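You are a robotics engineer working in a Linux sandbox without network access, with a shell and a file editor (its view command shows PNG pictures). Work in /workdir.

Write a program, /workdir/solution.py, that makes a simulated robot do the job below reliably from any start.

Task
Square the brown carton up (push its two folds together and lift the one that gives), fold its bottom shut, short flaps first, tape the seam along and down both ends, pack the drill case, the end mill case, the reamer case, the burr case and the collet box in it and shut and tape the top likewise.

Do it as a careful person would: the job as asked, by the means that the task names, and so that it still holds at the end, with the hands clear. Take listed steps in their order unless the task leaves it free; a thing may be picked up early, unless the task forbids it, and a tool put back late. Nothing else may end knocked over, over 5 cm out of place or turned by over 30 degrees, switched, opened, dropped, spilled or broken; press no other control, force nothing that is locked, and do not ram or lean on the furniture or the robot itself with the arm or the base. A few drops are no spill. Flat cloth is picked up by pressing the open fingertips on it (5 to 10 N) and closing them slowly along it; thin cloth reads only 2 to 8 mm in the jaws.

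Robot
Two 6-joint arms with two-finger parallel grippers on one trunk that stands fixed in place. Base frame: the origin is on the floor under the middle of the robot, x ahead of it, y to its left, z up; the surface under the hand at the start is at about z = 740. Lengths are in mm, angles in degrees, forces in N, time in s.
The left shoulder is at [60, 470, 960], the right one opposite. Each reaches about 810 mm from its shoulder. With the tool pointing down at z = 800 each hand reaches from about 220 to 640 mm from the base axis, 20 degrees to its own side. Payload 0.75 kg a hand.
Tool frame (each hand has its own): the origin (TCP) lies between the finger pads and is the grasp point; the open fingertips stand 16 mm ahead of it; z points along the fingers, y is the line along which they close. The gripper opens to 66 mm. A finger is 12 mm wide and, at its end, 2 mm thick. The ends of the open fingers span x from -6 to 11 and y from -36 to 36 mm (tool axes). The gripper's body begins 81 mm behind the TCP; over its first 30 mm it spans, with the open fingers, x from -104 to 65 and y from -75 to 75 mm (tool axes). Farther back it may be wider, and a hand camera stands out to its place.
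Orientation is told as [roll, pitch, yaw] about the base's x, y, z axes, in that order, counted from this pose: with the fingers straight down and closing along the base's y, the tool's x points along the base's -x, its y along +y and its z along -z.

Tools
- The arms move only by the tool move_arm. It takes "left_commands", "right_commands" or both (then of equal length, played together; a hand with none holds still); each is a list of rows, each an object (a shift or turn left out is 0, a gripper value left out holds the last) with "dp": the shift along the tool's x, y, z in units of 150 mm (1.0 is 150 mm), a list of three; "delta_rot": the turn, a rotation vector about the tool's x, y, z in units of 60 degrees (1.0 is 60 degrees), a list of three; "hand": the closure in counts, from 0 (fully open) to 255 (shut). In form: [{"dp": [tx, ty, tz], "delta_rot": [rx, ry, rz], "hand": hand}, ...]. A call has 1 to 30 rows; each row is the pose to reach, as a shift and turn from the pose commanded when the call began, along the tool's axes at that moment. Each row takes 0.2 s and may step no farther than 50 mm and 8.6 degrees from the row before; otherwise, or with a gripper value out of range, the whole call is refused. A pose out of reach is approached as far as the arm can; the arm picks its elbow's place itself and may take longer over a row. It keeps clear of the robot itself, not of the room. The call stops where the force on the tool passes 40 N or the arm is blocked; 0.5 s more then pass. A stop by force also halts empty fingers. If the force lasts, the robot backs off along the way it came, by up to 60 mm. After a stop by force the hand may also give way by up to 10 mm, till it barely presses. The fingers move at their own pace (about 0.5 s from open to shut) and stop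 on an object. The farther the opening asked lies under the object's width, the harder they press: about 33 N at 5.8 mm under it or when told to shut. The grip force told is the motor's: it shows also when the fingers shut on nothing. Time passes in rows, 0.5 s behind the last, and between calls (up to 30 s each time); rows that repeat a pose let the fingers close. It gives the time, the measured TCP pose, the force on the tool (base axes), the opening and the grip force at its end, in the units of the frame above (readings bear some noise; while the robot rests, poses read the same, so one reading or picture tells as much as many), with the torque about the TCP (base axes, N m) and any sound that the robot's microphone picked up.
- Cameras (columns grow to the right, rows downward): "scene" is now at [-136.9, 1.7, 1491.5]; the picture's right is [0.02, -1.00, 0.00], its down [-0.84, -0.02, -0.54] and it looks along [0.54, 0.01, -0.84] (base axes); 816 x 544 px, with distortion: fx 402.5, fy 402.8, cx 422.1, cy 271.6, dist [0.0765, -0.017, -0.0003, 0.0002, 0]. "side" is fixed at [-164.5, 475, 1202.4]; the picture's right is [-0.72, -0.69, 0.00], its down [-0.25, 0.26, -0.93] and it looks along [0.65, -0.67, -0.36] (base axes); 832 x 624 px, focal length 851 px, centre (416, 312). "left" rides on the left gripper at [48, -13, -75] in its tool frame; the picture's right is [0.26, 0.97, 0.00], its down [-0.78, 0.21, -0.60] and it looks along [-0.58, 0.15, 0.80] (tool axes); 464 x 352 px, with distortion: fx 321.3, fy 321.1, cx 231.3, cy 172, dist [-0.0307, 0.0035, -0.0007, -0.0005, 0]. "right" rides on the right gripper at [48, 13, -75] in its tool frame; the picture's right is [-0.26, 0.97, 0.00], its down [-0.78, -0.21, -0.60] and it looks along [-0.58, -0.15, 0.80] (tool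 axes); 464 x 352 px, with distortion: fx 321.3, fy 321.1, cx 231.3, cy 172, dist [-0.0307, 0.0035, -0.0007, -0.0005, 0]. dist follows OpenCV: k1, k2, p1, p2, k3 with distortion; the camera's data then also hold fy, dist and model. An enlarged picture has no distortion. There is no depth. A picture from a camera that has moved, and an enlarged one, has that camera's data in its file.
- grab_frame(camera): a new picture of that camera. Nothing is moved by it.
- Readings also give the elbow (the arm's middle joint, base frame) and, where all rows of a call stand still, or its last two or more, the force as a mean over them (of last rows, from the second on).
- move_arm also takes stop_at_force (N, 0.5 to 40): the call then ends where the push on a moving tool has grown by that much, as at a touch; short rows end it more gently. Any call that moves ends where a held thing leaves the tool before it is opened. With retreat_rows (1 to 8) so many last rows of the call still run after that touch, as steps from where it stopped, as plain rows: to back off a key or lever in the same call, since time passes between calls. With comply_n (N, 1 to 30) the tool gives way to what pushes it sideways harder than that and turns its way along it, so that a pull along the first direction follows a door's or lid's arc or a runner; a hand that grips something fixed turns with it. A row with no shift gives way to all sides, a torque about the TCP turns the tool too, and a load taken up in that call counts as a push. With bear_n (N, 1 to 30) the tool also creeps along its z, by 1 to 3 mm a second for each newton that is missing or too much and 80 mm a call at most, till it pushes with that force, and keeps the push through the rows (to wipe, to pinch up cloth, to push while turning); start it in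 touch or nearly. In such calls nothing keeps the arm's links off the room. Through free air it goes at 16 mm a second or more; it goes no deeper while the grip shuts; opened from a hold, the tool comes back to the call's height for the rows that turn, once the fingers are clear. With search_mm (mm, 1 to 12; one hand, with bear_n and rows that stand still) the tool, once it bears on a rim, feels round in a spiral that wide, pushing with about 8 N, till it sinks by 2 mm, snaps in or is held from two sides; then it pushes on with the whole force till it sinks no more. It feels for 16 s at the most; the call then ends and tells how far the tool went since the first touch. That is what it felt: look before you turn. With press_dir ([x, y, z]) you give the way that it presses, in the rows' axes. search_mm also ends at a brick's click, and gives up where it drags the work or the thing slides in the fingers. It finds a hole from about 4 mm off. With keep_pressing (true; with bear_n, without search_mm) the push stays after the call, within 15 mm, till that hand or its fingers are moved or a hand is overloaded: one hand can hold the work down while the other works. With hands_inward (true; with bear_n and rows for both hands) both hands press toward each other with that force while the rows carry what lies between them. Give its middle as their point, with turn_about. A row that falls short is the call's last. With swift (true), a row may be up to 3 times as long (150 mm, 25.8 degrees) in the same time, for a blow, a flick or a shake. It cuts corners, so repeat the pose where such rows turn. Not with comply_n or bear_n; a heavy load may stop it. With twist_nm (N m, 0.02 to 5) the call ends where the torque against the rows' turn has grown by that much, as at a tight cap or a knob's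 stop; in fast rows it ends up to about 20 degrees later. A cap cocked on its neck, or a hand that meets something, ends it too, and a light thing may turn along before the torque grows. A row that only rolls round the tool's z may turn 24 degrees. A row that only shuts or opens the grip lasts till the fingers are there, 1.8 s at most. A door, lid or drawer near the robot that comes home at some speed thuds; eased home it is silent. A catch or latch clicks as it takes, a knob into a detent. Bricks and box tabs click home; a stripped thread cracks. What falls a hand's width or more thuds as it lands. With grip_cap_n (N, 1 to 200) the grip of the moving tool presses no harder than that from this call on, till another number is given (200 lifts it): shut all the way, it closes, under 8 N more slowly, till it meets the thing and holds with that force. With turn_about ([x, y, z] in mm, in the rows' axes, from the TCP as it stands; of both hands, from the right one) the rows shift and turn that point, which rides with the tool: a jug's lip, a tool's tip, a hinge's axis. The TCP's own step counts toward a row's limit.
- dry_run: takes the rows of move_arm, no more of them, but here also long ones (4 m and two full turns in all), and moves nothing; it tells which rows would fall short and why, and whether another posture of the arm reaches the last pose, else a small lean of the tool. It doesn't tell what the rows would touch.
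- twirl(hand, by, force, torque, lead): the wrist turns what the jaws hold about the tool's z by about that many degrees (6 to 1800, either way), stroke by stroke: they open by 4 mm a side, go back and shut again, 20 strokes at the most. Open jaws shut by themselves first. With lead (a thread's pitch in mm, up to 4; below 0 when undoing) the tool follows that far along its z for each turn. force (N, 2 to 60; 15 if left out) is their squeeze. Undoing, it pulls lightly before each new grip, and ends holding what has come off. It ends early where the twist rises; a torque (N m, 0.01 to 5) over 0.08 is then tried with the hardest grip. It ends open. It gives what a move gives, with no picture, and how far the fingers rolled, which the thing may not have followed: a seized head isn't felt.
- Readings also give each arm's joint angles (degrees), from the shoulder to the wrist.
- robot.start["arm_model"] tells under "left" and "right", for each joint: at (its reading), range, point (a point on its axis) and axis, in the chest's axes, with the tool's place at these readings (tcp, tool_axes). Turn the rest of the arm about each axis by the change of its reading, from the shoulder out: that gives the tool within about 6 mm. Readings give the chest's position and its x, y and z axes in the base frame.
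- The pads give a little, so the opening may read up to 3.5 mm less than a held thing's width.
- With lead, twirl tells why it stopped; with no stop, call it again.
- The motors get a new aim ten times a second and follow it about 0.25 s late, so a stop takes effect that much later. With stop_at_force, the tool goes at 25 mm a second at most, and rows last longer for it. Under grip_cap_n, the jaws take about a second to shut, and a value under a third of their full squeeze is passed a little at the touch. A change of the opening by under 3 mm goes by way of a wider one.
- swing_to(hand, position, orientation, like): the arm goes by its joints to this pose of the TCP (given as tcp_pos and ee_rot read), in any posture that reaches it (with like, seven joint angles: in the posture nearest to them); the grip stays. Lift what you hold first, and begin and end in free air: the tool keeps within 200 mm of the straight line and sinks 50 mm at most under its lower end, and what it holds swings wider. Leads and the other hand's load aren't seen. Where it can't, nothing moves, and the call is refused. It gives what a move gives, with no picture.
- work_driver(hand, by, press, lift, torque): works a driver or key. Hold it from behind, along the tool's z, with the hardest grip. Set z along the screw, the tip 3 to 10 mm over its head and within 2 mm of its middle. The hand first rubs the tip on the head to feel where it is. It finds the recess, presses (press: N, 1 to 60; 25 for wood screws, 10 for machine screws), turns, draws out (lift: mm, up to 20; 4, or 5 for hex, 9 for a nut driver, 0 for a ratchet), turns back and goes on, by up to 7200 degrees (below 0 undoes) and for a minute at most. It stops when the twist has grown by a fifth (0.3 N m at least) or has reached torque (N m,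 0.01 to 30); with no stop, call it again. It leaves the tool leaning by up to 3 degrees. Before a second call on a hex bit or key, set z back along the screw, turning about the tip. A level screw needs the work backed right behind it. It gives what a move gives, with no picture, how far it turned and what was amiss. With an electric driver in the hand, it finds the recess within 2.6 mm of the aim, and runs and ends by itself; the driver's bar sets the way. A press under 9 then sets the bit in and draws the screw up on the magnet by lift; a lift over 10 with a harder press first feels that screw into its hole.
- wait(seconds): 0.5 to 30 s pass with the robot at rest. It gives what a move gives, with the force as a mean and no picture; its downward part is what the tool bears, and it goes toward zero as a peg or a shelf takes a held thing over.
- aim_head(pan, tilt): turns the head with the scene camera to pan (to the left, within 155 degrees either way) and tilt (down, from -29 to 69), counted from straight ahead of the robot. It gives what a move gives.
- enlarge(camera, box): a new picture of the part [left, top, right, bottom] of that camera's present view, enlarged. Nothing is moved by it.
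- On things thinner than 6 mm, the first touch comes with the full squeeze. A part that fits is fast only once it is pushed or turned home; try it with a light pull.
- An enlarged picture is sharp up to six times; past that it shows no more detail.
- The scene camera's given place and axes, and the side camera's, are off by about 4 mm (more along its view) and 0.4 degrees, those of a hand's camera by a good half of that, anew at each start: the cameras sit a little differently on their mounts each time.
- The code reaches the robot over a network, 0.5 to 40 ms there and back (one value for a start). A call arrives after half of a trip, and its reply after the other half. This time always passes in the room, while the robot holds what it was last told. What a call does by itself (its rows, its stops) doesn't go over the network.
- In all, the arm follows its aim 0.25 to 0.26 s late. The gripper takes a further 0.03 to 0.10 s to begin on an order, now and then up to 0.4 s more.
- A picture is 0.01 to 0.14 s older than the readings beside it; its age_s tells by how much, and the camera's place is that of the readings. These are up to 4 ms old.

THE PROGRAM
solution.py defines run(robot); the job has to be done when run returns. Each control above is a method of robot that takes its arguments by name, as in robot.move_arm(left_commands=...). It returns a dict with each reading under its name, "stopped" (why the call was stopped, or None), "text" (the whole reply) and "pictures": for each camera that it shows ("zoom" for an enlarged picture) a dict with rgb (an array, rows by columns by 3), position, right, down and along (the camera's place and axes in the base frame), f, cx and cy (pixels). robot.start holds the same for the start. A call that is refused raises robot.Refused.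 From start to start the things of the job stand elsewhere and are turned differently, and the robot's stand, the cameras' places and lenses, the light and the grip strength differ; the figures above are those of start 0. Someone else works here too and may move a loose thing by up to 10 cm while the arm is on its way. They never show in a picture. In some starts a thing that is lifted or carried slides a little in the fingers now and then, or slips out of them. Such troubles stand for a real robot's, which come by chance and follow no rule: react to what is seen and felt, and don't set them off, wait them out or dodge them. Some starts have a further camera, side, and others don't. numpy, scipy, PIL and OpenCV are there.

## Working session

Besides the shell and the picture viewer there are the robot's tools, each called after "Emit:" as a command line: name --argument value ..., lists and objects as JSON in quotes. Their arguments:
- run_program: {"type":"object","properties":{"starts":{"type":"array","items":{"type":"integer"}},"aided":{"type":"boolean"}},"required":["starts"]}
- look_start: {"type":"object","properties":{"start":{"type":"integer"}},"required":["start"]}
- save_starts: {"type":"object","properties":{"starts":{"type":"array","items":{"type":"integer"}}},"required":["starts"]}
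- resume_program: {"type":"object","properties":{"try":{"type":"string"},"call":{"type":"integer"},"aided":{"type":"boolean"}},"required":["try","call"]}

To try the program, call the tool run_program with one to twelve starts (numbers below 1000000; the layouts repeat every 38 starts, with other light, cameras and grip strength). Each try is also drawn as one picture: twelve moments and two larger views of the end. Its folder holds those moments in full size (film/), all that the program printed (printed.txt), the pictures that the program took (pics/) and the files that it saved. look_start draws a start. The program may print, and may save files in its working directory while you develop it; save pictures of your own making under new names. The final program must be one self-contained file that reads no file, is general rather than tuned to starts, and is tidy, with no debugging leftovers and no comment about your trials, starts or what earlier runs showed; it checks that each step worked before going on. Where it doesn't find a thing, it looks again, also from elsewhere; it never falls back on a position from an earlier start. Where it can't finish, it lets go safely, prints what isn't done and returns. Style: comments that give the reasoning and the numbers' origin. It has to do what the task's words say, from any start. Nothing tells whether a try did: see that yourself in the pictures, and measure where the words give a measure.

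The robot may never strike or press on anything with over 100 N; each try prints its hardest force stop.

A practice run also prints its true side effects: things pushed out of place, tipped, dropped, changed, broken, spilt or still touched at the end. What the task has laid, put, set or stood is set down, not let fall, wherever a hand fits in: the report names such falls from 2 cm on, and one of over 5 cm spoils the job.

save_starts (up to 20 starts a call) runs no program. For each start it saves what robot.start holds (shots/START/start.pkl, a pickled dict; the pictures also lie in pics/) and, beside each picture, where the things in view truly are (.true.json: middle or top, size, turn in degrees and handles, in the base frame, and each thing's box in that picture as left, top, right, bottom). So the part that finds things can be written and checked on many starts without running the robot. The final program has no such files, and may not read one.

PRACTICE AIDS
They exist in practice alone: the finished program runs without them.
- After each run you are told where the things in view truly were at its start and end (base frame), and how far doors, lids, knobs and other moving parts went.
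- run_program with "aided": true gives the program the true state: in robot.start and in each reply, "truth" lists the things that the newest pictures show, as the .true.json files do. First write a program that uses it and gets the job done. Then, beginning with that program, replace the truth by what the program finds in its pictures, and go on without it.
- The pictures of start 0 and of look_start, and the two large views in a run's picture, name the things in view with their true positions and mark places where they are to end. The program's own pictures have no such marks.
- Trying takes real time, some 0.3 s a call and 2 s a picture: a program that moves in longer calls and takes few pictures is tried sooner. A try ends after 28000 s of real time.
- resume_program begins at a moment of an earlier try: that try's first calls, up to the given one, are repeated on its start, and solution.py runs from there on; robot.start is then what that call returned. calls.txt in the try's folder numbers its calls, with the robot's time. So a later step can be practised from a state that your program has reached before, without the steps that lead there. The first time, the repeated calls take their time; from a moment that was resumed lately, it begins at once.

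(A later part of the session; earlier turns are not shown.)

```bash
cd /workdir; sed -n 1,300p src/g_job.py
```

```text
# ---------------------------------------------------------------------------------------------
# The job

def moved(before, after, limit=12):
    """Whether two sightings (x, y, yaw, ...) differ by more than sightings do."""
    return np.hypot(*np.subtract(after[:2], before[:2])) > limit or abs(wrap(after[2] - before[2])) > 8


class Job:
    """Each step begins with a look and ends with a check, so that it can be tried again."""

    def __init__(self, robot):
        self.motion = Motion(robot)
        self.eyes = Eyes(self.motion)
        self.layout = self.flat = self.drag = self.lying = self.carton = self.gun = None
        self.grip = None                    # how the right hand holds the gun
        self.held = None                    # the case in a hand, the hand, and the path it came by

    # Looking

    def look_at_case(self, name, near=vec(460, 80, 0), width=800):
        point = vec(*near[:2], TABLE)
        return self.eyes.search(name, lambda view: find_case(view, name, point), point, width)

    def look_from_above(self, name):
        """The carton may hide a case from the head, but not from a hand over it."""
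        point, obstacles = vec(*self.layout.cases[name][:2], TABLE), self.obstacles(name)
        options = [(hand, tip_at(point + 200 * Z - back * heading(way), leaning(heading(way), lean)))
                   for back, lean in ((50, -15), (120, 0)) for hand in HANDS for way in range(0, 360, 30)]
        hand, pose = max(options, key=lambda option: min(ease(*option, 66, obstacles), 30))
        self.motion.begin({hand: [pose]}, {hand: 66})
        seen = find_case(self.eyes.hand_view(hand), name, point)
        self.motion.rest(hand)
        return seen

    def locate(self, name):
        """Look for a case where it was, from above, and all over the table."""
        place = self.layout.cases[name]
        point = vec(*place[:2], TABLE)
        seen = find_case(self.eyes.view(point, 450), name, point)
        seen = self.look_from_above(name) if seen is None else seen
        self.layout.cases[name] = self.look_at_case(name, place) if seen is None else seen

    def look_at_gun(self, near, width=550):
        return self.eyes.search('tape gun', find_gun, vec(*near[:2], GUN_HEIGHT), width)

    def look_for(self, find, guess, height):
        return self.eyes.search('carton', lambda view: find(view, self.eyes.card(view), guess),
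                                vec(*guess[:2], height), 560)

    def look_at_flat(self):
        self.flat = self.look_for(find_flat_again, self.flat, TABLE)
        return self.flat

    def look_at_lying(self):
        self.lying = self.look_for(find_lying, self.lying, TABLE + SHORT / 2)
        return self.lying

    def look(self, **expected):
        self.carton = self.look_for(find_standing, self.carton._replace(**expected), self.carton.height - 40)
        return self.carton

    def approach(self, look, route, jaws):
        """Bring the hands to the start of a route over a thing. It may have been moved meanwhile,
        so look again from there; the first, unhindered look counts if the two agree."""
        found = look()
        for _ in range(3):
            self.motion.begin(route(found), jaws)
            if not moved(found, look()):
                return found
            self.motion.rest(*HANDS)
            found = look()
        raise Trouble('the work does not stay in its place')

    def survey(self):
        motion, eyes = self.motion, self.eyes
        motion.glide({hand: [motion.folded(hand), REST[hand]] for hand in HANDS})
        eyes.calibrate()
        cases = {name: self.look_at_case(name) for name in CASES}
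        self.flat = eyes.search('flat carton', find_flat, vec(420, -270, TABLE), 800)
        self.gun = self.look_at_gun(vec(480, -570), 750)
        table = eyes.map_table([placed(block(size * Z / 2, size), cases[name]) for name, (_, size) in CASES.items()]
                               + [placed(block(*part), self.gun, GUN_HEIGHT) for part in GUN_SHAPE]
                               + [placed(SHEET, self.flat)])
        fixed = [PLATE] + gun_boxes(self.gun) + table.behind()
        self.drag = plan_drag(self.flat, fixed)
        self.layout = Layout(table, fixed, traffic(self.drag, self.gun))
        self.layout.cases = cases

    # The cases

    def obstacles(self, name):
        return self.layout.fixed + self.layout.others(name) + (carton_boxes(self.carton) if self.carton else [])

    def pick(self, name, hand, grasp, height):
        """Take a case and lift it. The hand's camera has the last look, from a little behind."""
        motion, cases, opening = self.motion, self.layout.cases, CASES[name][1][1] + 16
        place, obstacles = cases[name], self.obstacles(name)
        pose = on_table(name, grasp, place)
        top = lifting(hand, pose, height)[-1]
        hovers = [shifted(lifting(hand, pose, up)[-1], -back * heading(place[2] + grasp.turn))
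                  for up, back in ((80, 45), (100, 25), (80, 10), (60, 0))]
        hover = max(hovers, key=lambda option: min(
            12, *(ease(hand, passed, opening, obstacles) for passed in blend(top, option, 4))))
        motion.travel({hand: postures(hand, top)[0][0]}, {hand: opening})
        motion.move(hand, hover)
        motion.trim(hand)
        seen = find_case(self.eyes.hand_view(hand), name, vec(*place[:2], TABLE))
        if seen is None:
            motion.move(hand, top)
            motion.rest(hand)
            self.locate(name)
            seen = cases[name]
            motion.travel({hand: postures(hand, top)[0][0]})
        period = 360 / len(grasps(name, packing=True))
        cases[name] = seen = vec(*seen[:2], place[2] + wrap(seen[2] - place[2], period))
        if np.hypot(*(seen - place)[:2]) > 20:
            raise Trouble(f'the {name} has been moved')
        path = lifting(hand, on_table(name, grasp, seen), height)
        motion.move(hand, path[1])
        motion.settle(hand)
        motion.move(hand, path[0], step=10)
        motion.grip({hand: 0}, grip_cap_n=200)
        self.check_held(name, hand)
        self.held = name, hand, path
        motion.move(hand, *path[1:], step=20)
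        self.check_held(name, hand)

    def check_held(self, name, hand):
        if not -6 < self.motion.opening(hand) - CASES[name][1][1] < 4:
            raise Trouble(f'the {name} is not squarely in the jaws ({self.motion.opening(hand)} mm)')

    def set_down(self, path, opening):
        """Carry the case to the first pose of a path, and on till it bears on what is under it."""
        motion, (name, hand, _) = self.motion, self.held
        motion.glide({hand: [postures(hand, path[0])[0][0]]})
        motion.trim(hand)
        motion.move(hand, *path[1:-1], step=15)
        motion.settle(hand)
        motion.move(hand, path[-1]._replace(push=-1.5 * Z), step=6)
        if motion.lag(hand)[2] < -15:
            raise Trouble(f'the {name} is caught on something above its place')
        motion.grip({hand: motion.opening(hand) + opening + 1})
        self.held = None
        motion.move(hand, *path[-2::-1], step=20)
        motion.rest(hand)

    def park(self):
        """Move one case that lies in the way; tells whether there was one."""
        layout, flat = self.layout, Box(vec(*self.flat[:2], TABLE), rot(Z, self.flat[2]), vec(175, 123, 12))
        names, fixed = layout.in_the_way(), layout.fixed
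        layout.fixed = fixed + [flat]
        name, move = next(((name, move) for name in names if (move := layout.parking(name))), (None, None))
        layout.fixed = fixed
        if names and not move:
            raise Trouble(f'there is no room to move the {names[0]} out of the way')
        if move:
            hand, grasp, place = move
            self.pick(name, hand, grasp, 100)
            self.set_down(lifting(hand, on_table(name, grasp, place), 100)[::-1], 16)
            layout.cases[name] = self.look_at_case(name, place, 400)
        return bool(move)

    def clear_table(self):
        for name in CASES:
            self.locate(name)
        for _ in range(3 * len(CASES)):
            if not self.park():
                return
        raise Trouble('the cases could not be moved out of the way')

    def is_packed(self, name):
        return shows_inside(self.eyes.view(self.carton.rim, 400), self.carton, name)

    def pack(self, name):
        carton, layout = self.look(), self.layout
        if not self.is_packed(name):        # it may have slipped from the fingers over the carton
            self.locate(name)
            room, hand, grasp = layout.packing(name, layout.cases[name], carton)
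            if room < -8:
                raise Trouble(f'the {name} cannot be taken from where it lies')
            self.pick(name, hand, grasp, 190)
            carton = self.carton if moved(carton, self.look()) else carton
            self.set_down([in_carton(name, grasp, carton, *how)
                           for how in ((175, 0), (60, 0.8), (30, 1), (0, 1))], 8)
            if not self.is_packed(name):
                raise Trouble(f'the {name} does not show in the carton')
        del layout.cases[name]

    # The carton

    def place_flat(self):
        """Drag the flat carton under the open right fingertips, pressed on with 6 N."""
        motion, end = self.motion, self.drag[-1]

        def places(start):
            start = vec(*start[:2], wrap(start[2] + 90) - 90)
            return stirred(start, self.drag[1], end)

        start = self.approach(self.look_at_flat, lambda start: {
            RIGHT: [pressing_flat(start, 70)] + [pressing_flat(place) for place in places(start)]}, {RIGHT: 66})
        motion.move(RIGHT, pressing_flat(start, 15))
        motion.settle(RIGHT)
        motion.move(RIGHT, *(pressing_flat(place, push=6) for place in places(start)), step=8, turn=2)
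        motion.move(RIGHT, pressing_flat(end), pressing_flat(end, 70))
        motion.rest(RIGHT)
        self.flat = self.eyes.search('flat carton', find_flat, vec(*end[:2], TABLE), 560)
        if moved(end, self.flat, 20):
            raise Trouble('the flat carton did not follow the fingers')

    def start_fold(self, place, height):
        """Push the folds together and lift the right one; tells whether it gave, and if not lays
        the carton down again. The flat carton's creases lie only 3 mm off the line of the push,
        so the fold gives only to 22 N from a fingertip 3 to 9 mm over the table, which is felt
        for first. By 35 degrees, a fold that gives has brought the hands 16 mm closer."""
        motion, way = self.motion, heading(place[2])
        motion.both(beside_folds(place, 20))
        motion.settle(*HANDS)
        motion.both(beside_folds(place, 0, 3), step=5)
        level = tip_of(motion.pose(RIGHT))[2] + height
        for ahead, share in ((0, 1), (3, 0.8), (3, 0.7), (3, 0.6)):
            rise = level - tip_of(motion.pose(RIGHT))[2]
            motion.lift(RIGHT, share * rise * Z - ahead * way)
        offset = (motion.goal(RIGHT).p - squaring(place, 2)[1].p)[2] * Z

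        def push(*steps):
            pairs = [squaring(place, *how) for how in steps]
            motion.both(*((left, right._replace(p=right.p + offset)) for left, right in pairs), step=8)
            return np.linalg.norm(tip_of(motion.pose(LEFT)) - tip_of(motion.pose(RIGHT)))

        if push((2, 0), (2, 6), (2, 20), (4, 22)) - push((10, 20), (20, 13), (35, 8)) > 7:
            return True
        push((15, 8), (2, 4), (2, 0))
        motion.both(beside_folds(place, 8), beside_folds(place, 20))
        return False

    def square_up(self):
        """Lift the fold that gives, and take the carton as far past square as it springs back."""
        motion = self.motion
        if moved(self.drag[-1], self.look_at_flat(), 20):
            self.place_flat()
        place = self.approach(self.look_at_flat, lambda place: by_hand(
            [beside_folds(place, 80)] + [squaring(place, angle) for angle in (2, 35, 65, 95)]), {LEFT: 0, RIGHT: 0})
        way = heading(place[2])
        if not any(self.start_fold(place, height) for height in (6.5, 8, 5)):
            raise Trouble('the fold did not give')
        motion.both(*(squaring(place, *how) for how in ((50, 6), (65, 5), (80, 4), (95, 3))), step=8)
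        # From here the right fingertips' friction holds the carton, and the left make way.
        motion.move(RIGHT, squaring(place, 98, inward=8)[1])
        motion.move(LEFT, *(shifted(motion.goal(LEFT), up * Z - back * way) for back, up in ((30, 15), (150, 165))))
        motion.move(RIGHT, *(squaring(place, angle, inward=inward)[1] for angle, inward in (
            (106, 6), (114, 4.5), (122, 3), (130, 1), (137, 1), (125, 1), (112, 1), (100, 1),
            (90, -2), (80, -2), (70, -2))), step=10)
        motion.lift(RIGHT, 50 * way + 30 * Z)
        motion.rest(*HANDS)
        self.lying = vec(*(vec(*place[:2], 0) - 70 * way)[:2], place[2], 11)
        if abs(self.look_at_lying()[3]) > 25:
            raise Trouble('the carton has not stayed square')

    def stand_up(self):
        """Turn the carton onto its top flaps, so that its bottom is uppermost."""
        motion, high = self.motion, vec(*FOLDING[:2], TABLE + 165)

        def route(lying):
            middle, yaw = lying_middle(lying), lying[2] + 180
            way = [standing_up(middle + 120 * Z, yaw, 0, gap=70), standing_up(middle, yaw, 0, gap=25),
                   standing_up(middle, yaw, 0), standing_up(middle, yaw, 0, 10)]
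            way += [standing_up(middle + k * (high - middle), yaw, roll, 10)
                    for k, roll in ((0.3, 5), (0.6, 15), (1, 45))]
            return way + [standing_up(high, yaw + k * wrap(FOLDING.yaw - yaw), 45 + 45 * k, 10)
                          for k in (0.25, 0.5, 0.75, 1)]

        way = route(self.approach(self.look_at_lying, lambda lying: by_hand(route(lying)), {LEFT: 60, RIGHT: 0}))
        motion.both(way[1])
        motion.settle(*HANDS)
        motion.both(*way[2:4], step=8)
        motion.both(*way[4:], step=12, turn=4)
        middle = FOLDING.rim - 50 * Z
        motion.both(*(standing_up(middle, FOLDING.yaw, 90, *how) for how in ((10, 0), (0, 3), (0, 20))), step=8)
        left, right = standing_up(middle + 168 * Z, FOLDING.yaw, 90, gap=45)
        motion.both((tip_at(tip_of(left), rot(FOLDING.across, -35) @ left.R), right))
        motion.rest(*HANDS)
        self.carton = FOLDING
        self.look()

    def fold_short_flaps(self, off_wall):
        """Bend both short flaps in at once, press them down inside, and pinch each till it stands
        `off_wall` degrees from its wall. The crease springs back by 57 degrees from there, and
        a short flap that stays over 5 degrees up would jam the long ones with its edges."""
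        motion = self.motion
        arc = [(48 * sin(angle) - 4 * cos(angle), 48 * cos(angle)) for angle in range(0, 91, 15)]
        way = [(-40, 110), (-22, 48), *arc, (44, -18), (36, -36)]
        carton = self.approach(self.look, lambda carton: by_hand(short_flaps(carton, *how) for how in way),
                               {LEFT: 56, RIGHT: 56})
        motion.both(short_flaps(carton, *way[1]))
        motion.settle(*HANDS)
        motion.both(*(short_flaps(carton, *how) for how in way[2:]), step=8)
        for _ in range(2):
```

```bash
cd /workdir; sed -n 300,600p src/g_job.py; cat dev/harness.py; cat dev/ed.py dev/l.sh dev/q.py
```

```text
        for _ in range(2):
            depths = {hand: carton.height - 3 - tip_of(motion.pose(hand))[2] for hand in HANDS}
            motion.grip({hand: 3.5 + depth * sin(off_wall) / cos(off_wall) for hand, depth in depths.items()},
                        grip_cap_n=15, loose=True)
        motion.call('wait', seconds=1)
        motion.grip({LEFT: 56, RIGHT: 56}, grip_cap_n=200, loose=True)
        motion.both(*(short_flaps(carton, *how) for how in ((40, 0), (30, 60), (-30, 110))), step=15)
        motion.rest(*HANDS)
        self.look(flaps=(70, 70) + carton.flaps[2:])

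    def fold_long_flaps(self):
        """Bend both long flaps in at once; the left hand then keeps them down alone."""
        motion = self.motion

        def first(carton):
            return min(0, min(carton.flaps[2:]) - 25) if min(carton.flaps[2:]) < -20 else 0

        def route(carton):
            near = long_flaps(carton, first(carton), gap=20, beyond=40)
            return ([[shifted(pose, 50 * Z) for pose in near], near,
                     long_flaps(carton, first(carton), gap=20 if first(carton) == 0 else 0)]
                    + [long_flaps(carton, angle) for angle in (0, 45, 90)] + [long_flaps(carton, 90, roll=0)])

        carton = self.carton = self.approach(self.look, lambda carton: by_hand(route(carton)), {LEFT: 60, RIGHT: 0})
        motion.both(*route(carton)[1:3])
        motion.settle(*HANDS)
        pushes = motion.bend(partial(long_flaps, carton), np.arange(90, first(carton), -10)[::-1], vec(4, 4))
        motion.move(LEFT, *(long_flaps(carton, 90, pushes + 3, roll=roll)[0] for roll in (-40, -20, 0)), turn=4)
        if tip_of(motion.pose(LEFT))[2] > carton.height + 14:
            raise Trouble('the long flaps did not go down')
        self.carton = carton._replace(flaps=(90,) * 4)
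        motion.lift(RIGHT, 80 * Z + 40 * carton.across)
        motion.rest(RIGHT)

    # The tape gun

    def fetch_gun(self):
        motion = self.motion
        self.gun = self.approach(lambda: self.look_at_gun(self.gun), lambda place: {
            RIGHT: [shifted(on_gun(place), height * Z) for height in (110, 0)]}, {RIGHT: 50})
        pose = on_gun(self.gun)
        motion.move(RIGHT, shifted(pose, 40 * Z))
        motion.settle(RIGHT)
        motion.move(RIGHT, pose, step=10)
        motion.grip({RIGHT: 0}, grip_cap_n=200)
        if not 17 < motion.opening(RIGHT) < 28:
            raise Trouble(f'the gun\'s handle is not squarely in the jaws ({motion.opening(RIGHT)} mm)')
        self.grip = gun_grip(50)
        motion.arms[RIGHT].load = GUN_WEIGHT, self.grip.R.T @ vec(80, 10, 0)
        motion.move(RIGHT, shifted(pose, 40 * Z), step=8)
        motion.move(RIGHT, shifted(pose, 110 * Z))

    def roller(self):
        """Where the gun's roller is: along the seam, and over the rim."""
        pose = self.motion.pose(RIGHT)
        point = pose.p + pose.R @ self.grip.R.T @ (ROLLER - self.grip.p) - self.carton.rim
        return point @ self.carton.along, point[2]

    def roll(self, *way, step=6):
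        self.motion.move(RIGHT, *(gunning(self.carton, self.grip, *how) for how in way), step=step, turn=3)

    def look_at_grip(self):
        motion = self.motion
        pose = motion.pose(RIGHT)
        grip = find_grip(self.eyes.view(pose.p - 40 * Z, 500), pose, self.grip)
        if grip is None or not 17 < motion.opening(RIGHT) < 28:
            raise Trouble('the gun is not squarely in the hand')
        self.grip = grip

    def steady_carton(self):
        """The left fingertips press on the far long flap, beside the gun's way."""
        motion, carton = self.motion, self.carton
        press = tip_at(carton.rim + 10 * carton.along - 55 * carton.across + 2 * Z,
                       leaning(-heading(carton.yaw - 55), 40, -90))
        motion.lift(LEFT, 30 * Z + 10 * carton.along)
        motion.move(LEFT, shifted(press, 35 * Z), jaw=0)
        motion.move(LEFT, press, press._replace(push=-12 * Z), step=10)

    def lay_strip(self, halfway):
        """Press the tape on 58 mm down the right end, and roll up, along the seam and down the
        left end. The roller's radius is 14 mm. The tape sticks only where the roller bears on
        it, so the push turns slowly round each edge. Tape rips as it runs off the roll, and snaps
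        at a gap, but also where it meets the other strip halfway down an end. Tells whether the
        strip stayed whole."""
        motion = self.motion
        self.roll((-170, 20, 285), step=20)
        self.look_at_grip()
        self.roll((-150, -55, 282), step=20)
        motion.settle(RIGHT)
        motion.heard = ''
        self.roll((-135, -58, 282), (-116, -58, 282), (-116, -58, 282, (7, 0)), (-116, -30, 282, (7, 2)))
        whole, motion.heard = motion.heard.endswith('rip'), ''
        self.roll((-116, 2, 282, (6, 3)), (-115, 14, 282, (5, 2)), (-109, 18, 281, (4, 0)),
                  (-101, 16, 280, (3, -4)), (-88, 14, 279, (3, -7)), step=3)
        self.roll((-20, 14, 276, (3, -8)))
        along, level = self.roller()
        if along < -45:
            raise Trouble('the roller did not get over the first edge')
        halfway()
        self.roll(*((along, level, tilt, (3, -8)) for along, tilt in ((20, 262), (45, 235), (65, 208))))
        # The far edge is felt: the roller drops over it.
        level = self.roller()[1]
        for along in range(69, 140, 4):
            self.roll((along, level, 208, (3, -8)))
            if self.roller()[1] < level - 7:
                break
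        else:
            raise Trouble('the roller did not drop over the far edge')
        self.roll(*((along, level - down, 208, (push, -6)) for down, push in ((8, 1), (14, -1), (20, -3))), step=3)
        whole = whole and 'snap' not in motion.heard
        self.roll((along, level - 58, 208, (-3.5, -6)), step=3)
        # Tilted and drawn away, the gun cuts the tape.
        along, height = self.roller()
        self.roll((along + 10, height, 222), (along + 45, height + 5, 250))
        self.roll((150, 60, 255), step=20)
        return whole

    def tape(self):
        """Once the tape holds the flaps, the left hand leaves the seam. A strip that has a gap
        gets another on top."""
        motion = self.motion
        motion.travel({RIGHT: postures(RIGHT, gunning(self.carton, self.grip, -170, 20, 285))[0][0]})
        for halfway in (self.steady_carton, lambda: None, lambda: None):
            whole = self.lay_strip(halfway)
            self.roll((0, 70, 275), (-130, 60, 285))
            if whole:
                motion.lift(LEFT, 40 * Z)
                motion.rest(LEFT)
                return
        raise Trouble('the tape did not run in one piece')

    def return_gun(self):
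        motion, pose = self.motion, on_gun(self.gun)
        motion.travel({RIGHT: postures(RIGHT, shifted(pose, 110 * Z))[0][0]})
        motion.move(RIGHT, shifted(pose, 40 * Z))
        motion.settle(RIGHT)
        motion.move(RIGHT, shifted(pose, 12 * Z), step=5)
        motion.arms[RIGHT].load = 0.0, NONE
        motion.move(RIGHT, pose, step=3)
        motion.grip({RIGHT: 50})
        self.grip = None
        motion.lift(RIGHT, 30 * Z - 50 * pose.R[:, 2])
        motion.rest(RIGHT)
        self.look_at_gun(self.gun)

    def seal(self, off_wall):
        if max(self.carton.flaps[2:]) < 25:         # else the long flaps cover the short ones
            self.fold_short_flaps(off_wall)
        self.fold_long_flaps()
        self.fetch_gun()
        self.tape()
        self.return_gun()
        carton = self.look()
        if min(carton.flaps[2:]) < 80 or not shows_tape(self.eyes.view(carton.rim, 400), carton):
            raise Trouble('the seam is not taped shut from end to end')

    def turn_over(self):
        """Turn the carton onto its taped bottom, at the place for packing."""
        motion, high = self.motion, vec(*(FOLDING.rim + PACKING.rim)[:2] / 2, TABLE + 175)

        def route(carton):
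            middle, yaw = carton.rim - DEPTH / 2 * Z, carton.yaw
            way = [turning_over(middle + 120 * Z, yaw, 180, gap=60), turning_over(middle, yaw, 180, gap=25),
                   turning_over(middle, yaw, 180), turning_over(middle, yaw, 180, 10),
                   turning_over(vec(*middle[:2], high[2]), yaw, 180, 10)]
            way += [turning_over(high, np.interp(roll, [120, 180], [PACKING.yaw, yaw]), roll, 10)
                    for roll in range(160, -1, -20)]
            return way + [turning_over(PACKING.rim - 8 * Z, PACKING.yaw, 0, 10)]

        way = route(self.approach(self.look, lambda carton: by_hand(route(carton)), {LEFT: 60, RIGHT: 0}))
        motion.both(way[1])
        motion.settle(*HANDS)
        motion.both(*way[2:4], step=8)
        motion.both(*way[4:], step=12, turn=4)
        self.leave(PACKING)
        self.carton = PACKING
        self.look(flaps=(0,) * 4)

    def leave(self, carton):
        middle = carton.rim - DEPTH / 2 * Z
        self.motion.both(turning_over(middle, carton.yaw, 0, 10), step=6)
        self.motion.both(*(turning_over(middle + 4 * Z, carton.yaw, 0, gap=gap) for gap in (3, 25)), step=8)
        self.motion.both(turning_over(middle + 180 * Z, carton.yaw, 0, gap=45))
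        self.motion.rest(*HANDS)

    def spread_long_flaps(self):
        """Bend the long flaps outward, so that a hand fits in. Each hand pushes the harder the
        more it trails, which keeps the two in balance and the carton in its place."""
        motion = self.motion

        def route(carton):
            return ([spreading(carton, 0, gap=10, beyond=beyond) for beyond in (53, 0)]
                    + [spreading(carton, angle) for angle in range(0, 121, 15)])

        carton = self.approach(self.look, lambda carton: by_hand(route(carton)), {LEFT: 0, RIGHT: 64})
        motion.both(route(carton)[1])
        motion.bend(partial(spreading, carton), range(10, 116, 15), vec(4, 4))
        motion.call('wait', seconds=3)
        motion.both(*(spreading(carton, angle, gap=5) for angle in (100, 80, 60)),
                    spreading(carton, 30, gap=10, beyond=73), step=12)
        motion.rest(*HANDS)
        if max(self.look(flaps=PACKING.flaps).flaps[2:]) > -35:
            raise Trouble('the long flaps have not stayed spread')

    def slide_back(self):
        """Slide the packed carton between the hands to the place for folding."""
        motion, goal = self.motion, FOLDING._replace(height=UPRIGHT)

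        def route(carton):
            middle, yaw = carton.rim - DEPTH / 2 * Z, carton.yaw
            way = [turning_over(middle + 160 * Z, yaw, 0, gap=50), turning_over(middle, yaw, 0, gap=25),
                   turning_over(middle, yaw, 0), turning_over(middle, yaw, 0, 10)]
            return way + [turning_over(middle + k * (goal.rim - carton.rim), yaw + k * (goal.yaw - yaw), 0, 10)
                          for k in (0.25, 0.5, 0.75, 1)]

        way = route(self.approach(self.look, lambda carton: by_hand(route(carton)), {LEFT: 60, RIGHT: 0}))
        motion.both(way[1])
        motion.settle(*HANDS)
        motion.both(*way[2:], step=8, turn=3)
        self.leave(goal)
        if moved(goal, self.look(x=goal.x, y=goal.y, yaw=goal.yaw), 25):
            raise Trouble('the carton did not come along')

    # The whole

    def withdraw(self):
        """After a trouble: lay what is held back where it came from, and take the hands away."""
        motion = self.motion
        if motion.opening(RIGHT) < 10:
            self.grip, motion.arms[RIGHT].load = None, (0.0, NONE)
        if self.held and motion.opening(self.held[1]) < 10:
            self.held = None
        for hand in (RIGHT, LEFT):
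            loaded = hand == RIGHT and self.grip or self.held and hand == self.held[1]
            if not loaded and 4 < motion.opening(hand) < 50:
                motion.grip({hand: motion.opening(hand) + 15}, grip_cap_n=200, loose=True)
            motion.back_out(hand)
        if self.grip:
            self.return_gun()
        if self.held:
            _, hand, path = self.held
            motion.travel({hand: postures(hand, path[-1])[0][0]})
            self.set_down(path[::-1], 16)

    def attempt(self, words, step, *arguments):
        """Try a step up to four times; tells whether it worked."""
        for _ in range(4):
            try:
                step(*arguments)
                return True
            except Trouble as trouble:
                print(f'Trying to {words}: {trouble}.')
            for _ in range(3):
                try:
                    self.withdraw()
                    break
                except Trouble as trouble:
                    print(f'Withdrawing: {trouble}.')
            else:
                break
        return False

    def steps(self):
        # In the packed carton the cases stop a short flap at 23 degrees from its wall.
        return [('look over the table', self.survey), ('make room', self.clear_table),
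                ('square the carton up', self.square_up),
                ('stand it bottom up', self.stand_up), ('fold and tape its bottom', self.seal, 19),
                ('turn it over', self.turn_over), ('spread its flaps', self.spread_long_flaps),
                *((f'pack the {name}', self.pack, name) for name in CASES),
                ('slide it back', self.slide_back), ('fold and tape its top', self.seal, 29)]


def run(robot):
    job = Job(robot)
    steps = job.steps()
    while steps and job.attempt(*steps[0]):
        del steps[0]
    print('Not done: ' + '; '.join(step[0] for step in steps) + '.' if steps else 'The carton is packed and sealed.')
"""dev only: logs truth, counts calls, saves checkpoints"""
import glob,sys,os,pickle,contextlib,traceback,time; sys.path.insert(0,'/workdir/dev')
import sol
from sol import *
np.set_printoptions(precision=1,suppress=True,linewidth=220)
class Spy:
    def __init__(s,robot,n=0,start=None):
        s.r=robot; s.n=n; s.start=start or robot.start; s.Refused=robot.Refused; s.now={}; s.truth={}; s.clock=0; s.watch=None; s.pics=[]; s.q=None
    def __getattr__(s,name):
        def f(**k):
            s.n+=1; r=getattr(s.r,name)(**k); s.clock=r.get('clock',s.clock)
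            if r.get('truth') and r.get('pictures'):
                t=r['truth']; s.now={x['name']:x for x in (t['things'] if isinstance(t,dict) else t)}; s.truth.update(s.now)
            if 'left_tcp_pos' in r: s.q={h:np.delete(r[h+'_joint angles'],2) for h in HANDS}
            if name=='enlarge': s.pics.append((s.n,{a:b for a,b in r['pictures']['zoom'].items() if a!='rgb'},dict(s.now),s.q))
            odd=[l for l in r['text'].split('\n') if 'heard' in l or 'reach' in l]
            if r.get('stopped') or any(set(l.replace(',','').split())-{'heard:','rip'} for l in odd): print(f'  [{s.n}] NOTE',' | '.join(odd)[:120],r.get('stopped') and r['stopped'][:100])
            if name=='move_arm' and s.watch: s.watch(r)
            return r
        return f
def angles(T):
    o={k.replace('brown carton ',''):v['now'] for k,v in T.items() if 'now' in v}; c=T.get('brown carton',{})
    return f"T {c.get('centre')} {c.get('yaw')} {c.get('tilt')} "+' '.join(''.join(w[0] for w in k.split())+'=%g'%v for k,v in sorted(o.items()))
def boxpose(now):
    T={k.replace('brown carton','').strip():v for k,v in now.items() if k.startswith('brown')}
    th=[T[k]['now'] for k in ('left wall','right wall') if k in T]+[180-T[k]['now'] for k in ('back wall',) if k in T]
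    th=th[0] if th else 90; d=vec(cos(th),0,sin(th)); e=vec(-sin(th),0,cos(th))
    W={'front':-75*d-2*Z,'back':75*d+2*Z,'left':-100*X+2*e,'right':100*X-2*e}; P=[];Q=[]
    for k,v in T.items():
        w=k.split()
        if k=='': P.append(W['front']);Q.append(v['centre'])
        elif w[-1]=='wall': P.append(W[w[0]]);Q.append(v['centre'])
        elif w[-1]=='flap': P.append(W[w[0]]+Y*(48 if w[0] in('front','back') else 45)*(1 if w[1]=='top' else -1));Q.append(v['pivot'])
    if len(P)<3: return None
    P=np.array(P,float);Q=np.array(Q,float); R=Rotation.align_vectors(Q-Q.mean(0),P-P.mean(0))[0].as_matrix()
    return Q.mean(0)-R@P.mean(0),R,th
def logged(fn):
    def run(robot):
        with open('log.txt','w',buffering=1) as f, contextlib.redirect_stdout(f):
            spy=Spy(robot)
            try: fn(spy)
            except Exception: traceback.print_exc(file=f)
            pickle.dump(spy.pics,open('pics.pkl','wb'))
    return run
def report(spy,job,tag):
    v=job.eyes.view(vec(420,-60,800),620); b=boxpose(spy.now); print(f'== [{spy.n}] {tag} t={spy.clock:.0f} cpu={time.process_time():.0f} heard',job.motion.heard[-60:]); job.motion.heard=''
    print('   ',angles(spy.now)[2:]); 
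    if b: print('    true',b[0],'yaw %.1f'%azimuth(b[1][:,0]),'up',b[1][:,1],'th',b[2],'| seen',np.array([*job.carton[:5],*job.carton.flaps]) if job.carton else job.lying if job.lying is not None else job.flat)
def save(spy,job,i):
    r=job.motion.robot; job.motion.robot=None; pickle.dump((spy.n,i,job,spy.truth),open(f'ck{i}.pkl','wb')); job.motion.robot=r
def staged(resume=None,last=99,hook=None,tries=2):
    @logged
    def run(spy):
        i=0
        if resume:
            spy.n,i,job,spy.truth=pickle.load(open(glob.glob('/workdir/runs/'+resume)[0],'rb')); job.motion.robot=spy; i+=1; [a.__dict__.setdefault('guessed',True) for a in job.motion.arms.values()]
        else: job=Job(spy)
        if hook: hook(spy,job)
        notes(spy,job,tries)
        for i,(words,*step) in list(enumerate(job.steps()))[i:last+1]:
            if not job.attempt(words,*step): report(spy,job,'FAILED'); return
            report(spy,job,f'{i} {words}'); save(spy,job,i)
    return run
def peek(spy,job,tag='',width=450):
    c=job.carton; m=job.motion; job.eyes.view(c.rim,width); b=boxpose(spy.now); F=lambda v:vec(v@c.along,v@c.across,v[2])
    A=angles(spy.now).split(); A=[a for a in A if '=' in a and 'w=' not in a]
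    print(f'[{spy.n}] {tag}',' '.join(A),'box',b and F(b[0]-c.rim+48*Z),b and '%.0f'%wrap(azimuth(b[1][:,0])-c.yaw,180),b and '%.0f'%np.degrees(np.arccos(min(1,abs(b[1][2,1])))),'lag',*[F(m.lag(h)) for h in HANDS],'F',*['%.0f'%np.linalg.norm(m.goal(h).push[:3]) for h in HANDS])
def stepwise(spy,job,when=lambda k:k.get('step',30)<=8):
    m=job.motion; follow=Motion.follow
    def f(self,paths,**k):
        if not when(k): return follow(self,paths,**k)
        for row in zip(*paths.values()): follow(self,{h:[p] for h,p in zip(paths,row)},**k); peek(spy,job)
    Motion.follow=f
def truegun(spy,job):
    g=spy.now.get('blue tape gun')
    if not g: return None
    P=job.motion.pose(RIGHT); G=P.R@job.grip.R.T; C=vec(*g['centre'])
    a=unit(G@vec(-93,-17.5,0)); d=unit(vec(*g['handles'][0])-C); return C,Rotation.from_rotvec(np.cross(a,d)).as_matrix()@G
def gunlog(spy,job):
    roll=Job.roll
    def f(self,*way,**k):
        roll(self,*way,**k); c=self.carton; self.eyes.view(c.rim+way[-1][0]*c.along+60*Z,420); t=truegun(spy,job); F=lambda v:vec(v@c.along,v@c.across,v[2])
        A=' '.join(a for a in angles(spy.now).split() if 'f=' in a); b=boxpose(spy.now)
        print(f'[{spy.n}]',np.array(way[-1][:3],float),'read',np.array(self.roller()),'true',t and F(t[0]+t[1]@ROLLER-c.rim),'w',self.motion.opening(RIGHT),'box',b and F(b[0]-c.rim+48*Z))
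    Job.roll=f

def griplog(spy,job):
    g=Motion.grip
    def f(self,jaws,**k):
        g(self,jaws,**k)
        if len(jaws)==2: peek(spy,job,'grip %s read %s'%(np.array(list(jaws.values())),[self.opening(h) for h in HANDS]))
    Motion.grip=f

class Enough(Exception): pass
def notes(spy,job,tries):
    """log sub-steps and troubles; give up after `tries` troubles in one step"""
    def wrapm(name):
        g=getattr(Job,name)
        if hasattr(g,'plain'): g=g.plain
        def f(self,*a):
            r=g(self,*a)
            if name=='lay_strip': print(f'  [{spy.n}] strip whole',r)
            elif name=='pick': print(f'  [{spy.n}] picked',a[0],a[1],tuple(np.round(a[2])),self.layout.cases[a[0]],'true',spy.truth.get(a[0],{}).get('centre'),'w',self.motion.opening(a[1]))
            elif name=='start_fold': print(f'  [{spy.n}] fold gave',r,a[1])
            elif name=='look_at_grip': print(f'  [{spy.n}] grip',self.grip.p,'%.0f'%np.degrees(np.arctan2(self.grip.R[0,2],-self.grip.R[2,2])))
            else: self.eyes.view(self.carton.rim,500); print(f'  [{spy.n}] {name}',angles(spy.now)[2:])
            return r
        f.plain=g; setattr(Job,name,f)
    for n in ('fold_short_flaps','fold_long_flaps','lay_strip','pick','look_at_grip','start_fold'): wrapm(n)
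    w=getattr(Job.withdraw,'plain',Job.withdraw); at=getattr(Job.attempt,'plain',Job.attempt); count=[0]
    def withdraw(self):
        report(spy,self,'TROUBLE') if self.eyes.white is not None else None
        count[0]+=1
        if count[0]>tries: raise Enough
        w(self)
    def attempt(self,words,step,*a):
        count[0]=0
        def traced(*a):
            try: step(*a)
            except Trouble:
                print('  at',' > '.join(f'{f.name}:{f.lineno}' for f in traceback.extract_tb(sys.exc_info()[2])[1:6])); raise
        try: return at(self,words,traced,*a)
        except Enough: return False
    withdraw.plain=w; attempt.plain=at; Job.withdraw=withdraw; Job.attempt=attempt
def sqlog(spy,job):
    m=job.motion; follow=Motion.follow
    def f(self,paths,**k):
        if k.get('step',30)>10: return follow(self,paths,**k)
        for row in zip(*paths.values()):
            follow(self,{h:[p] for h,p in zip(paths,row)},**k); job.eyes.view(vec(*job.flat[:2],780),620); b=boxpose(spy.now); c=spy.now.get('brown carton',{})
            print(f'[{spy.n}] th',b and b[2],'front',c.get('centre'),c.get('yaw'),c.get('tilt'),'tips',*[tip_of(m.pose(h)) for h in HANDS],'lag',*[m.lag(h) for h in HANDS],'F',*[np.array(m.reading[h+'_ft_force']) for h in HANDS],'%.0f'%np.linalg.norm(m.goal(RIGHT).push[:3]))
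    Motion.follow=f
import subprocess
def sub(f,a,b):
    f='/workdir/src/'+f; s=open(f).read(); assert s.count(a)==1,(f,a,s.count(a)); open(f,'w').write(s.replace(a,b))
def between(f,a,b,new):
    """replace from marker a up to (not including) marker b"""
    f='/workdir/src/'+f; s=open(f).read(); assert s.count(a)==1,(f,a,s.count(a)); i=s.index(a); j=s.index(b,i+1) if b else len(s); open(f,'w').write(s[:i]+new+s[j:])
def build(): subprocess.run(['python3','/workdir/dev/build.py'],cwd='/workdir')
def dev(line): open('/workdir/solution.py','w').write("import sys; sys.path.insert(0,'/workdir/dev')\nfrom harness import *\n"+line+'\n')
#!/bin/bash
# l.sh RUN: short logs
for d in /workdir/runs/$1*; do echo "#### $(basename $d)"; cut -c1-${2:-190} $d/log.txt | awk '/^== .*(TROUBLE|FAILED)/{k=2;print;next} /^==/{k=0;printf "%s\n",$0;next} /^    /{if(k>0||ALL){print;k--};next} {print}' ALL=$3; done
"""q.py RUN n n n ... [-c cols]: chosen zoom pictures"""
from tv import *
a=sys.argv[2:]; cols=3
if '-c' in a: cols=int(a[a.index('-c')+1]); a=a[:a.index('-c')]
P={n:p for n,p,*_ in runpics(sys.argv[1])}; ims=[]; w=min(640,1440//cols)
for n in map(int,a):
    n=min(P,key=lambda k:abs(k-n)); im=cv2.resize(P[n]['rgb'],(w,w*2//3),interpolation=cv2.INTER_AREA); cv2.putText(im,str(n),(4,18),0,.6,(255,0,255),2); ims.append(im)
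sheet(ims,cols)
```

```bash
cd /workdir; cat solution.py; cut -c1-230 runs/068_start0/log.txt | tail -50
```

```text
import sys; sys.path.insert(0,'/workdir/dev')
from harness import *
run=staged('067_start0/ck1.pkl',3,sqlog,0)
[136] th 2.0 front [445.0, -277.0, 742.0] -82.0 0 tips [ 370.6  367.  1080.1] [ 454.2 -350.9  753.3] lag [0.3 1.3 0.7] [ 1.3  1.4 -1.2] F [ 1.9 -0.8 -0.1] [-3.1 -1.4 16.6] 6
[138] th 2.0 front [449.0, -239.0, 742.0] -84.0 0 tips [ 370.6  367.  1080.1] [ 454.3 -313.   753.2] lag [0.3 1.3 0.7] [-8.2 13.2 -1.3] F [1.2 0.6 0.3] [-2.3 -5.7 13.7] 6
[140] th 2.0 front [448.0, -229.0, 742.0] -84.0 0 tips [ 370.6  367.  1080.1] [ 452.2 -302.9  753.6] lag [0.3 1.3 0.7] [-8.5 12.  -1.7] F [ 0.  -0.4  1.2] [-3.1 -6.  12.1] 6
[142] th 2.0 front [441.0, -220.0, 742.0] -84.0 0 tips [ 370.6  367.  1080.1] [ 444.7 -294.2  753.6] lag [0.3 1.3 0.7] [-7.6  9.9 -1.6] F [1.1 0.4 0.4] [8.3 0.1 7.9] 6
[144] th 2.0 front [433.0, -216.0, 742.0] -85.0 0 tips [ 370.8  367.6 1080.1] [ 435.9 -289.7  753.6] lag [0.1 0.8 0.7] [-7.8  7.9 -1.6] F [0.1 0.1 0.8] [8.9 0.3 5.8] 6
[146] th 2.0 front [424.0, -214.0, 742.0] -85.0 0 tips [ 370.8  367.6 1080.1] [ 425.9 -288.6  753.2] lag [0.1 0.8 0.7] [-6.7  4.5 -1.2] F [ 0.5  0.1 -0.2] [7.5 2.4 6.1] 6
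[148] th 2.0 front [416.0, -217.0, 742.0] -86.0 0 tips [ 370.8  367.6 1080.1] [ 417.1 -291.9  753.2] lag [0.1 0.8 0.7] [-4.5  1.1 -1.2] F [ 0.9 -0.8 -0.4] [7.1 3.4 5.5] 6
[150] th 2.0 front [411.0, -222.0, 742.0] -86.0 0 tips [ 370.8  367.6 1080.1] [ 413.1 -296.7  753.5] lag [0.1 0.8 0.7] [-3.  -3.1 -1.5] F [ 0.8 -0.9  0.6] [6.7 4.6 5.7] 6
[152] th 2.0 front [411.0, -227.0, 742.0] -85.0 0 tips [ 370.8  367.6 1080.1] [ 412.6 -302.   753.2] lag [0.1 0.8 0.7] [-0.1 -6.9 -1.2] F [ 0.7 -0.8  0.1] [2.3 4.4 6.5] 6
[154] th 2.0 front [415.0, -233.0, 742.0] -86.0 0 tips [ 370.8  367.6 1080.1] [ 417.2 -308.   753.2] lag [0.1 0.8 0.7] [ 1.8 -7.5 -1.2] F [ 1.6 -0.9 -0.2] [-8.3  1.1 12.8] 6
[156] th 2.0 front [424.0, -236.0, 742.0] -86.0 0 tips [ 370.5  367.7 1079.5] [ 425.2 -311.1  753.2] lag [0.4 0.7 1.3] [ 2.7 -6.8 -1.2] F [ 0.7 -0.6  0.1] [-8.7  0.9 12.8] 6
[158] th 2.0 front [434.0, -237.0, 742.0] -87.0 0 tips [ 370.5  367.7 1079.5] [ 433.6 -311.6  753.3] lag [0.4 0.7 1.3] [ 3.2 -3.9 -1.2] F [ 1.1 -0.8  0.8] [-9.2 -1.3 14.5] 6
[160] th 2.0 front [444.0, -234.0, 742.0] -88.0 0 tips [ 370.5  367.7 1079.5] [ 442.1 -308.8  753.3] lag [0.4 0.7 1.3] [ 1.4 -0.1 -1.3] F [ 0.1  1.1 -0.3] [-9.1 -3.9 14.6] 6
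[162] th 2.0 front [415.0, -187.0, 742.0] -89.0 0 tips [ 370.5  367.7 1079.5] [ 409.6 -261.3  753.6] lag [0.4 0.7 1.3] [-9.5 11.4 -1.6] F [ 0.5 -0.8  0.5] [ 6.1 -2.1 10.3] 6
[173] th 2.0 front [411.0, -183.0, 742.0] -89.0 0 tips [400.3 -65.9 738.9] [ 418.4 -443.5  740.5] lag [ 2.1 -2.7  3. ] [ 2.9 -0.6  1.6] F [-6.9  9.5  8.8] [-7.3  0.8 12.9] 3
[179] th 2.0 front [411.0, -171.0, 742.0] -89.0 0 tips [400.7 -66.8 738.6] [ 418.4 -419.   746.8] lag [ 1.7 -1.8  2.4] [1.6 0.9 3.6] F [-7.   9.4  7.3] [ 4.8 -0.4 -3.7] 0
[181] th 2.0 front [412.0, -171.0, 742.0] -89.0 0 tips [403.6 -67.8 738.1] [ 417.8 -418.4  747.7] lag [-1.1 -0.9  3. ] [2.1 0.4 2.7] F [-1.2  7.6  3.9] [ 2.6 -7.6  0.9] 6
[183] th 2.2 front [416.0, -170.0, 742.0] -89.0 0 tips [407.7 -67.5 738.1] [ 417.5 -417.7  748.9] lag [-5.2 -1.3  3. ] [ 2.5 -0.2  1.5] F [ 1.6 16.2  3.5] [  4.1 -21.4  -0.7] 20
[185] th 4.0 front [416.0, -170.0, 742.0] -89.0 0 tips [407.4 -67.3 738. ] [ 418.3 -417.3  753.2] lag [-4.9 -1.5  3.1] [ 1.7 -0.3  2.4] F [-6.1 27.5  5.7] [  4.5 -22.5  -2.5] 22
[187] th 9.7 front [416.0, -170.0, 742.0] -89.0 0 tips [407.7 -67.5 738.1] [ 417.4 -415.7  768.1] lag [-5.2 -1.3  3. ] [2.5 0.1 3.2] F [-3.3 22.2  2.7] [  3.  -19.3  -2.2] 20
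[189] th 20.3 front [416.0, -169.0, 742.0] -89.0 0 tips [407.5 -66.4 738.4] [ 421.  -407.3  795.3] lag [-5.  -2.4  2.6] [-1.3 -1.7  1.2] F [4.  5.3 2.3] [  0.8 -12.4   0.1] 13
[191] th 35.0 front [416.0, -169.0, 742.0] -89.0 0 tips [405.5 -66.7 739.4] [ 420.5 -389.8  829.3] lag [-2.9 -2.   1.6] [-1.8 -1.2  1.9] F [ 5.9 -0.2  2.3] [ 0.7 -6.  -0.3] 8
  [191] fold gave True 6.5
[193] th 49.1 front [416.0, -169.0, 742.0] -88.0 0 tips [404.5 -66.4 739.4] [ 419.5 -365.1  856.8] lag [-1.9 -2.2  1.6] [-2.1  0.5  1.6] F [ 4.5 -1.7  3.2] [ 0.6 -4.8 -1.4] 6
[195] th 64.8 front [416.0, -169.0, 742.0] -88.0 0 tips [404.3 -65.7 738.3] [ 418.8 -331.7  879.6] lag [-1.7 -3.   2.7] [-3.   0.  -0.1] F [ 3.9 -0.3  3.1] [ 2.4 -5.6  0.8] 5
[197] th 80.3 front [416.0, -170.0, 743.0] -88.0 0 tips [404.1 -66.  738.6] [ 416.2 -293.7  892.5] lag [-1.5 -2.6  2.4] [-2.3 -0.6 -1.2] F [ 4.7 -2.1  4.2] [-0.8 -3.6  1.4] 4
[199] th 95.7 front [416.0, -170.0, 743.0] -88.0 1 tips [403.7 -66.1 739.2] [ 414.1 -254.   895.1] lag [-1.1 -2.4  1.6] [-2.1 -1.1 -2. ] F [ 0.6 -1.3  2. ] [-3.5 -2.3  4.7] 3
[203] th 105.8 front [416.0, -170.0, 742.0] -88.0 0 tips [395.5  86.7 894.1] [ 413.5 -227.   890.2] lag [-0.6 -5.4 11.8] [-2.9  0.  -2.5] F [ 4.9 -4.3 -2.8] [-3.3  0.6 11.4] 6
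[205] th 114.1 front [416.0, -170.0, 742.0] -88.0 0 tips [395.5  86.7 894.1] [ 411.4 -206.2  883. ] lag [-0.6 -5.4 11.8] [-1.8 -1.1 -2.5] F [ 5.1 -3.  -3.2] [-2.7  0.8  8.7] 4
[207] th 122.5 front [416.0, -170.0, 742.0] -88.0 0 tips [395.6  86.7 895. ] [ 410.3 -187.2  872.8] lag [-0.6 -5.4 10.9] [-1.8 -1.7 -2. ] F [ 4.7 -3.1 -2.5] [-3.2  0.4  5.4] 3
[209] th 130.6 front [416.0, -170.0, 742.0] -88.0 0 tips [395.1  87.  894.4] [ 409.1 -170.   861.7] lag [-0.2 -5.7 11.5] [-1.3 -1.9 -3.3] F [ 3.9 -3.  -3.2] [-5.3 -0.6  4.6] 1
[211] th 135.0 front [416.0, -172.0, 742.0] -88.0 0 tips [395.1  87.  894.4] [ 416.6 -163.4  853.1] lag [-0.2 -5.7 11.5] [-9.2  4.8 -7.2] F [ 2.5 -3.  -2.2] [-3.8 -5.8 11.1] 1
[213] th 129.4 front [415.0, -179.0, 742.0] -87.0 0 tips [395.1  87.  894.4] [ 409.8 -181.8  863.3] lag [-0.2 -5.7 11.5] [-1.6 -0.6  3.1] F [ 3.1 -3.2 -2.1] [ 5.9  3.4 -0.3] 1
[215] th 116.4 front [415.0, -179.0, 742.0] -87.0 0 tips [395.2  86.9 895.2] [ 410.5 -210.5  880.8] lag [-0.3 -5.6 10.6] [-0.8 -1.7  1.8] F [ 3.6 -1.8 -2.2] [5.9 3.5 0.5] 1
[217] th 104.0 front [415.0, -179.0, 742.0] -87.0 0 tips [394.7  87.3 894.6] [ 412.9 -240.9  891.8] lag [ 0.2 -5.9 11.2] [-1.6 -1.4 -0.5] F [ 3.  -2.5 -1.6] [5.4 2.  1.2] 1
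[219] th 93.6 front [415.0, -179.0, 742.0] -87.0 0 tips [394.7  87.3 894.6] [ 416.6 -267.5  895.2] lag [ 0.2 -5.9 11.2] [-3.9 -0.8 -1.6] F [ 3.1 -2.7 -3.1] [ 7.   1.1 -0.5] 2
[221] th 83.3 front [415.0, -179.0, 742.0] -87.0 0 tips [394.8  87.2 895.5] [ 418.1 -294.7  894.1] lag [ 0.1 -5.9 10.3] [-4.   0.5 -2.8] F [ 3.8 -2.4 -3. ] [ 4.4 -0.4  1.6] 2
[223] th 72.1 front [415.0, -179.0, 742.0] -87.0 0 tips [394.8  87.2 895.5] [ 419.5 -322.4  887.1] lag [ 0.1 -5.9 10.3] [-4.1  2.9 -2.6] F [ 3.  -1.6 -3.1] [ 0.9 -0.5  4.9] 2
== [227] 2 square the carton up t=381 cpu=12 heard 
    [415.0, -179.0, 742.0] -88.0 0 bbf=0 btf=0 bw=108.8 rbf=-0 rtf=-0 rw=71.2
    true [ 416.  -202.9  814.9] yaw -87.8 up [ 1.  0. -0.] th 71.2 | seen [ 413.2 -198.6  -87.8   14.7]
[237] th 71.2 front [416.0, -176.0, 742.0] -88.0 0 tips [410.9 -94.7 815.8] [ 417.4 -303.9  813.8] lag [-1.9 -0.9  0.8] [-0.2  2.5  2.6] F [-4.8  5.8  3.2] [ 3.3 -2.2 -2.8] 0
[239] th 69.4 front [416.0, -174.0, 743.0] -88.0 0 tips [411.6 -95.  815.1] [ 417.3 -303.6  814.2] lag [-2.5 -0.5  1.4] [0.  2.3 2.3] F [-4.2 14.9  1.8] [  2.4 -10.8  -4.2] 10
[243] th 73.5 front [322.0, -134.0, 864.0] -38.0 90 tips [305.  -20.4 863.5] [ 464.6 -151.9  864. ] lag [ 1.   1.6 -1.4] [-0.7  0.8 -1.9] F [-9.5 10.9  7. ] [ 3.7 -8.8  3.9] 10
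[245] th 73.4 front [322.0, -132.0, 864.0] -38.0 90 tips [305.  -16.6 860.9] [ 467.1 -152.   863. ] lag [-1.2 -0.2  1.1] [-0.9 -1.1 -0.9] F [ 0.5 -2.9  0.2] [-6.  -1.1  2.3] 0
[247] th 73.4 front [322.0, -132.0, 864.0] -38.0 90 tips [290.8  -4.5 854.4] [ 481.6 -164.6  862.8] lag [-0.1 -1.4  7.3] [-2.3  0.6 -0.7] F [ 0.8 -3.1 -6.1] [-6.6 -1.3  2.1] 0
== [251] 3 stand it bottom up t=421 cpu=16 heard 
    [322.0, -132.0, 864.0] -38.0 90 bbf=0 fbf=0.1 lbf=0 rbf=-0 rw=73.4
    true [384.6 -87.1 863.7] yaw -38.1 up [ 0. -0. -1.] th 73.4 | seen [385.1 -85.6 142.6 -18.4 912.    0.    0.    0.    0. ]
```

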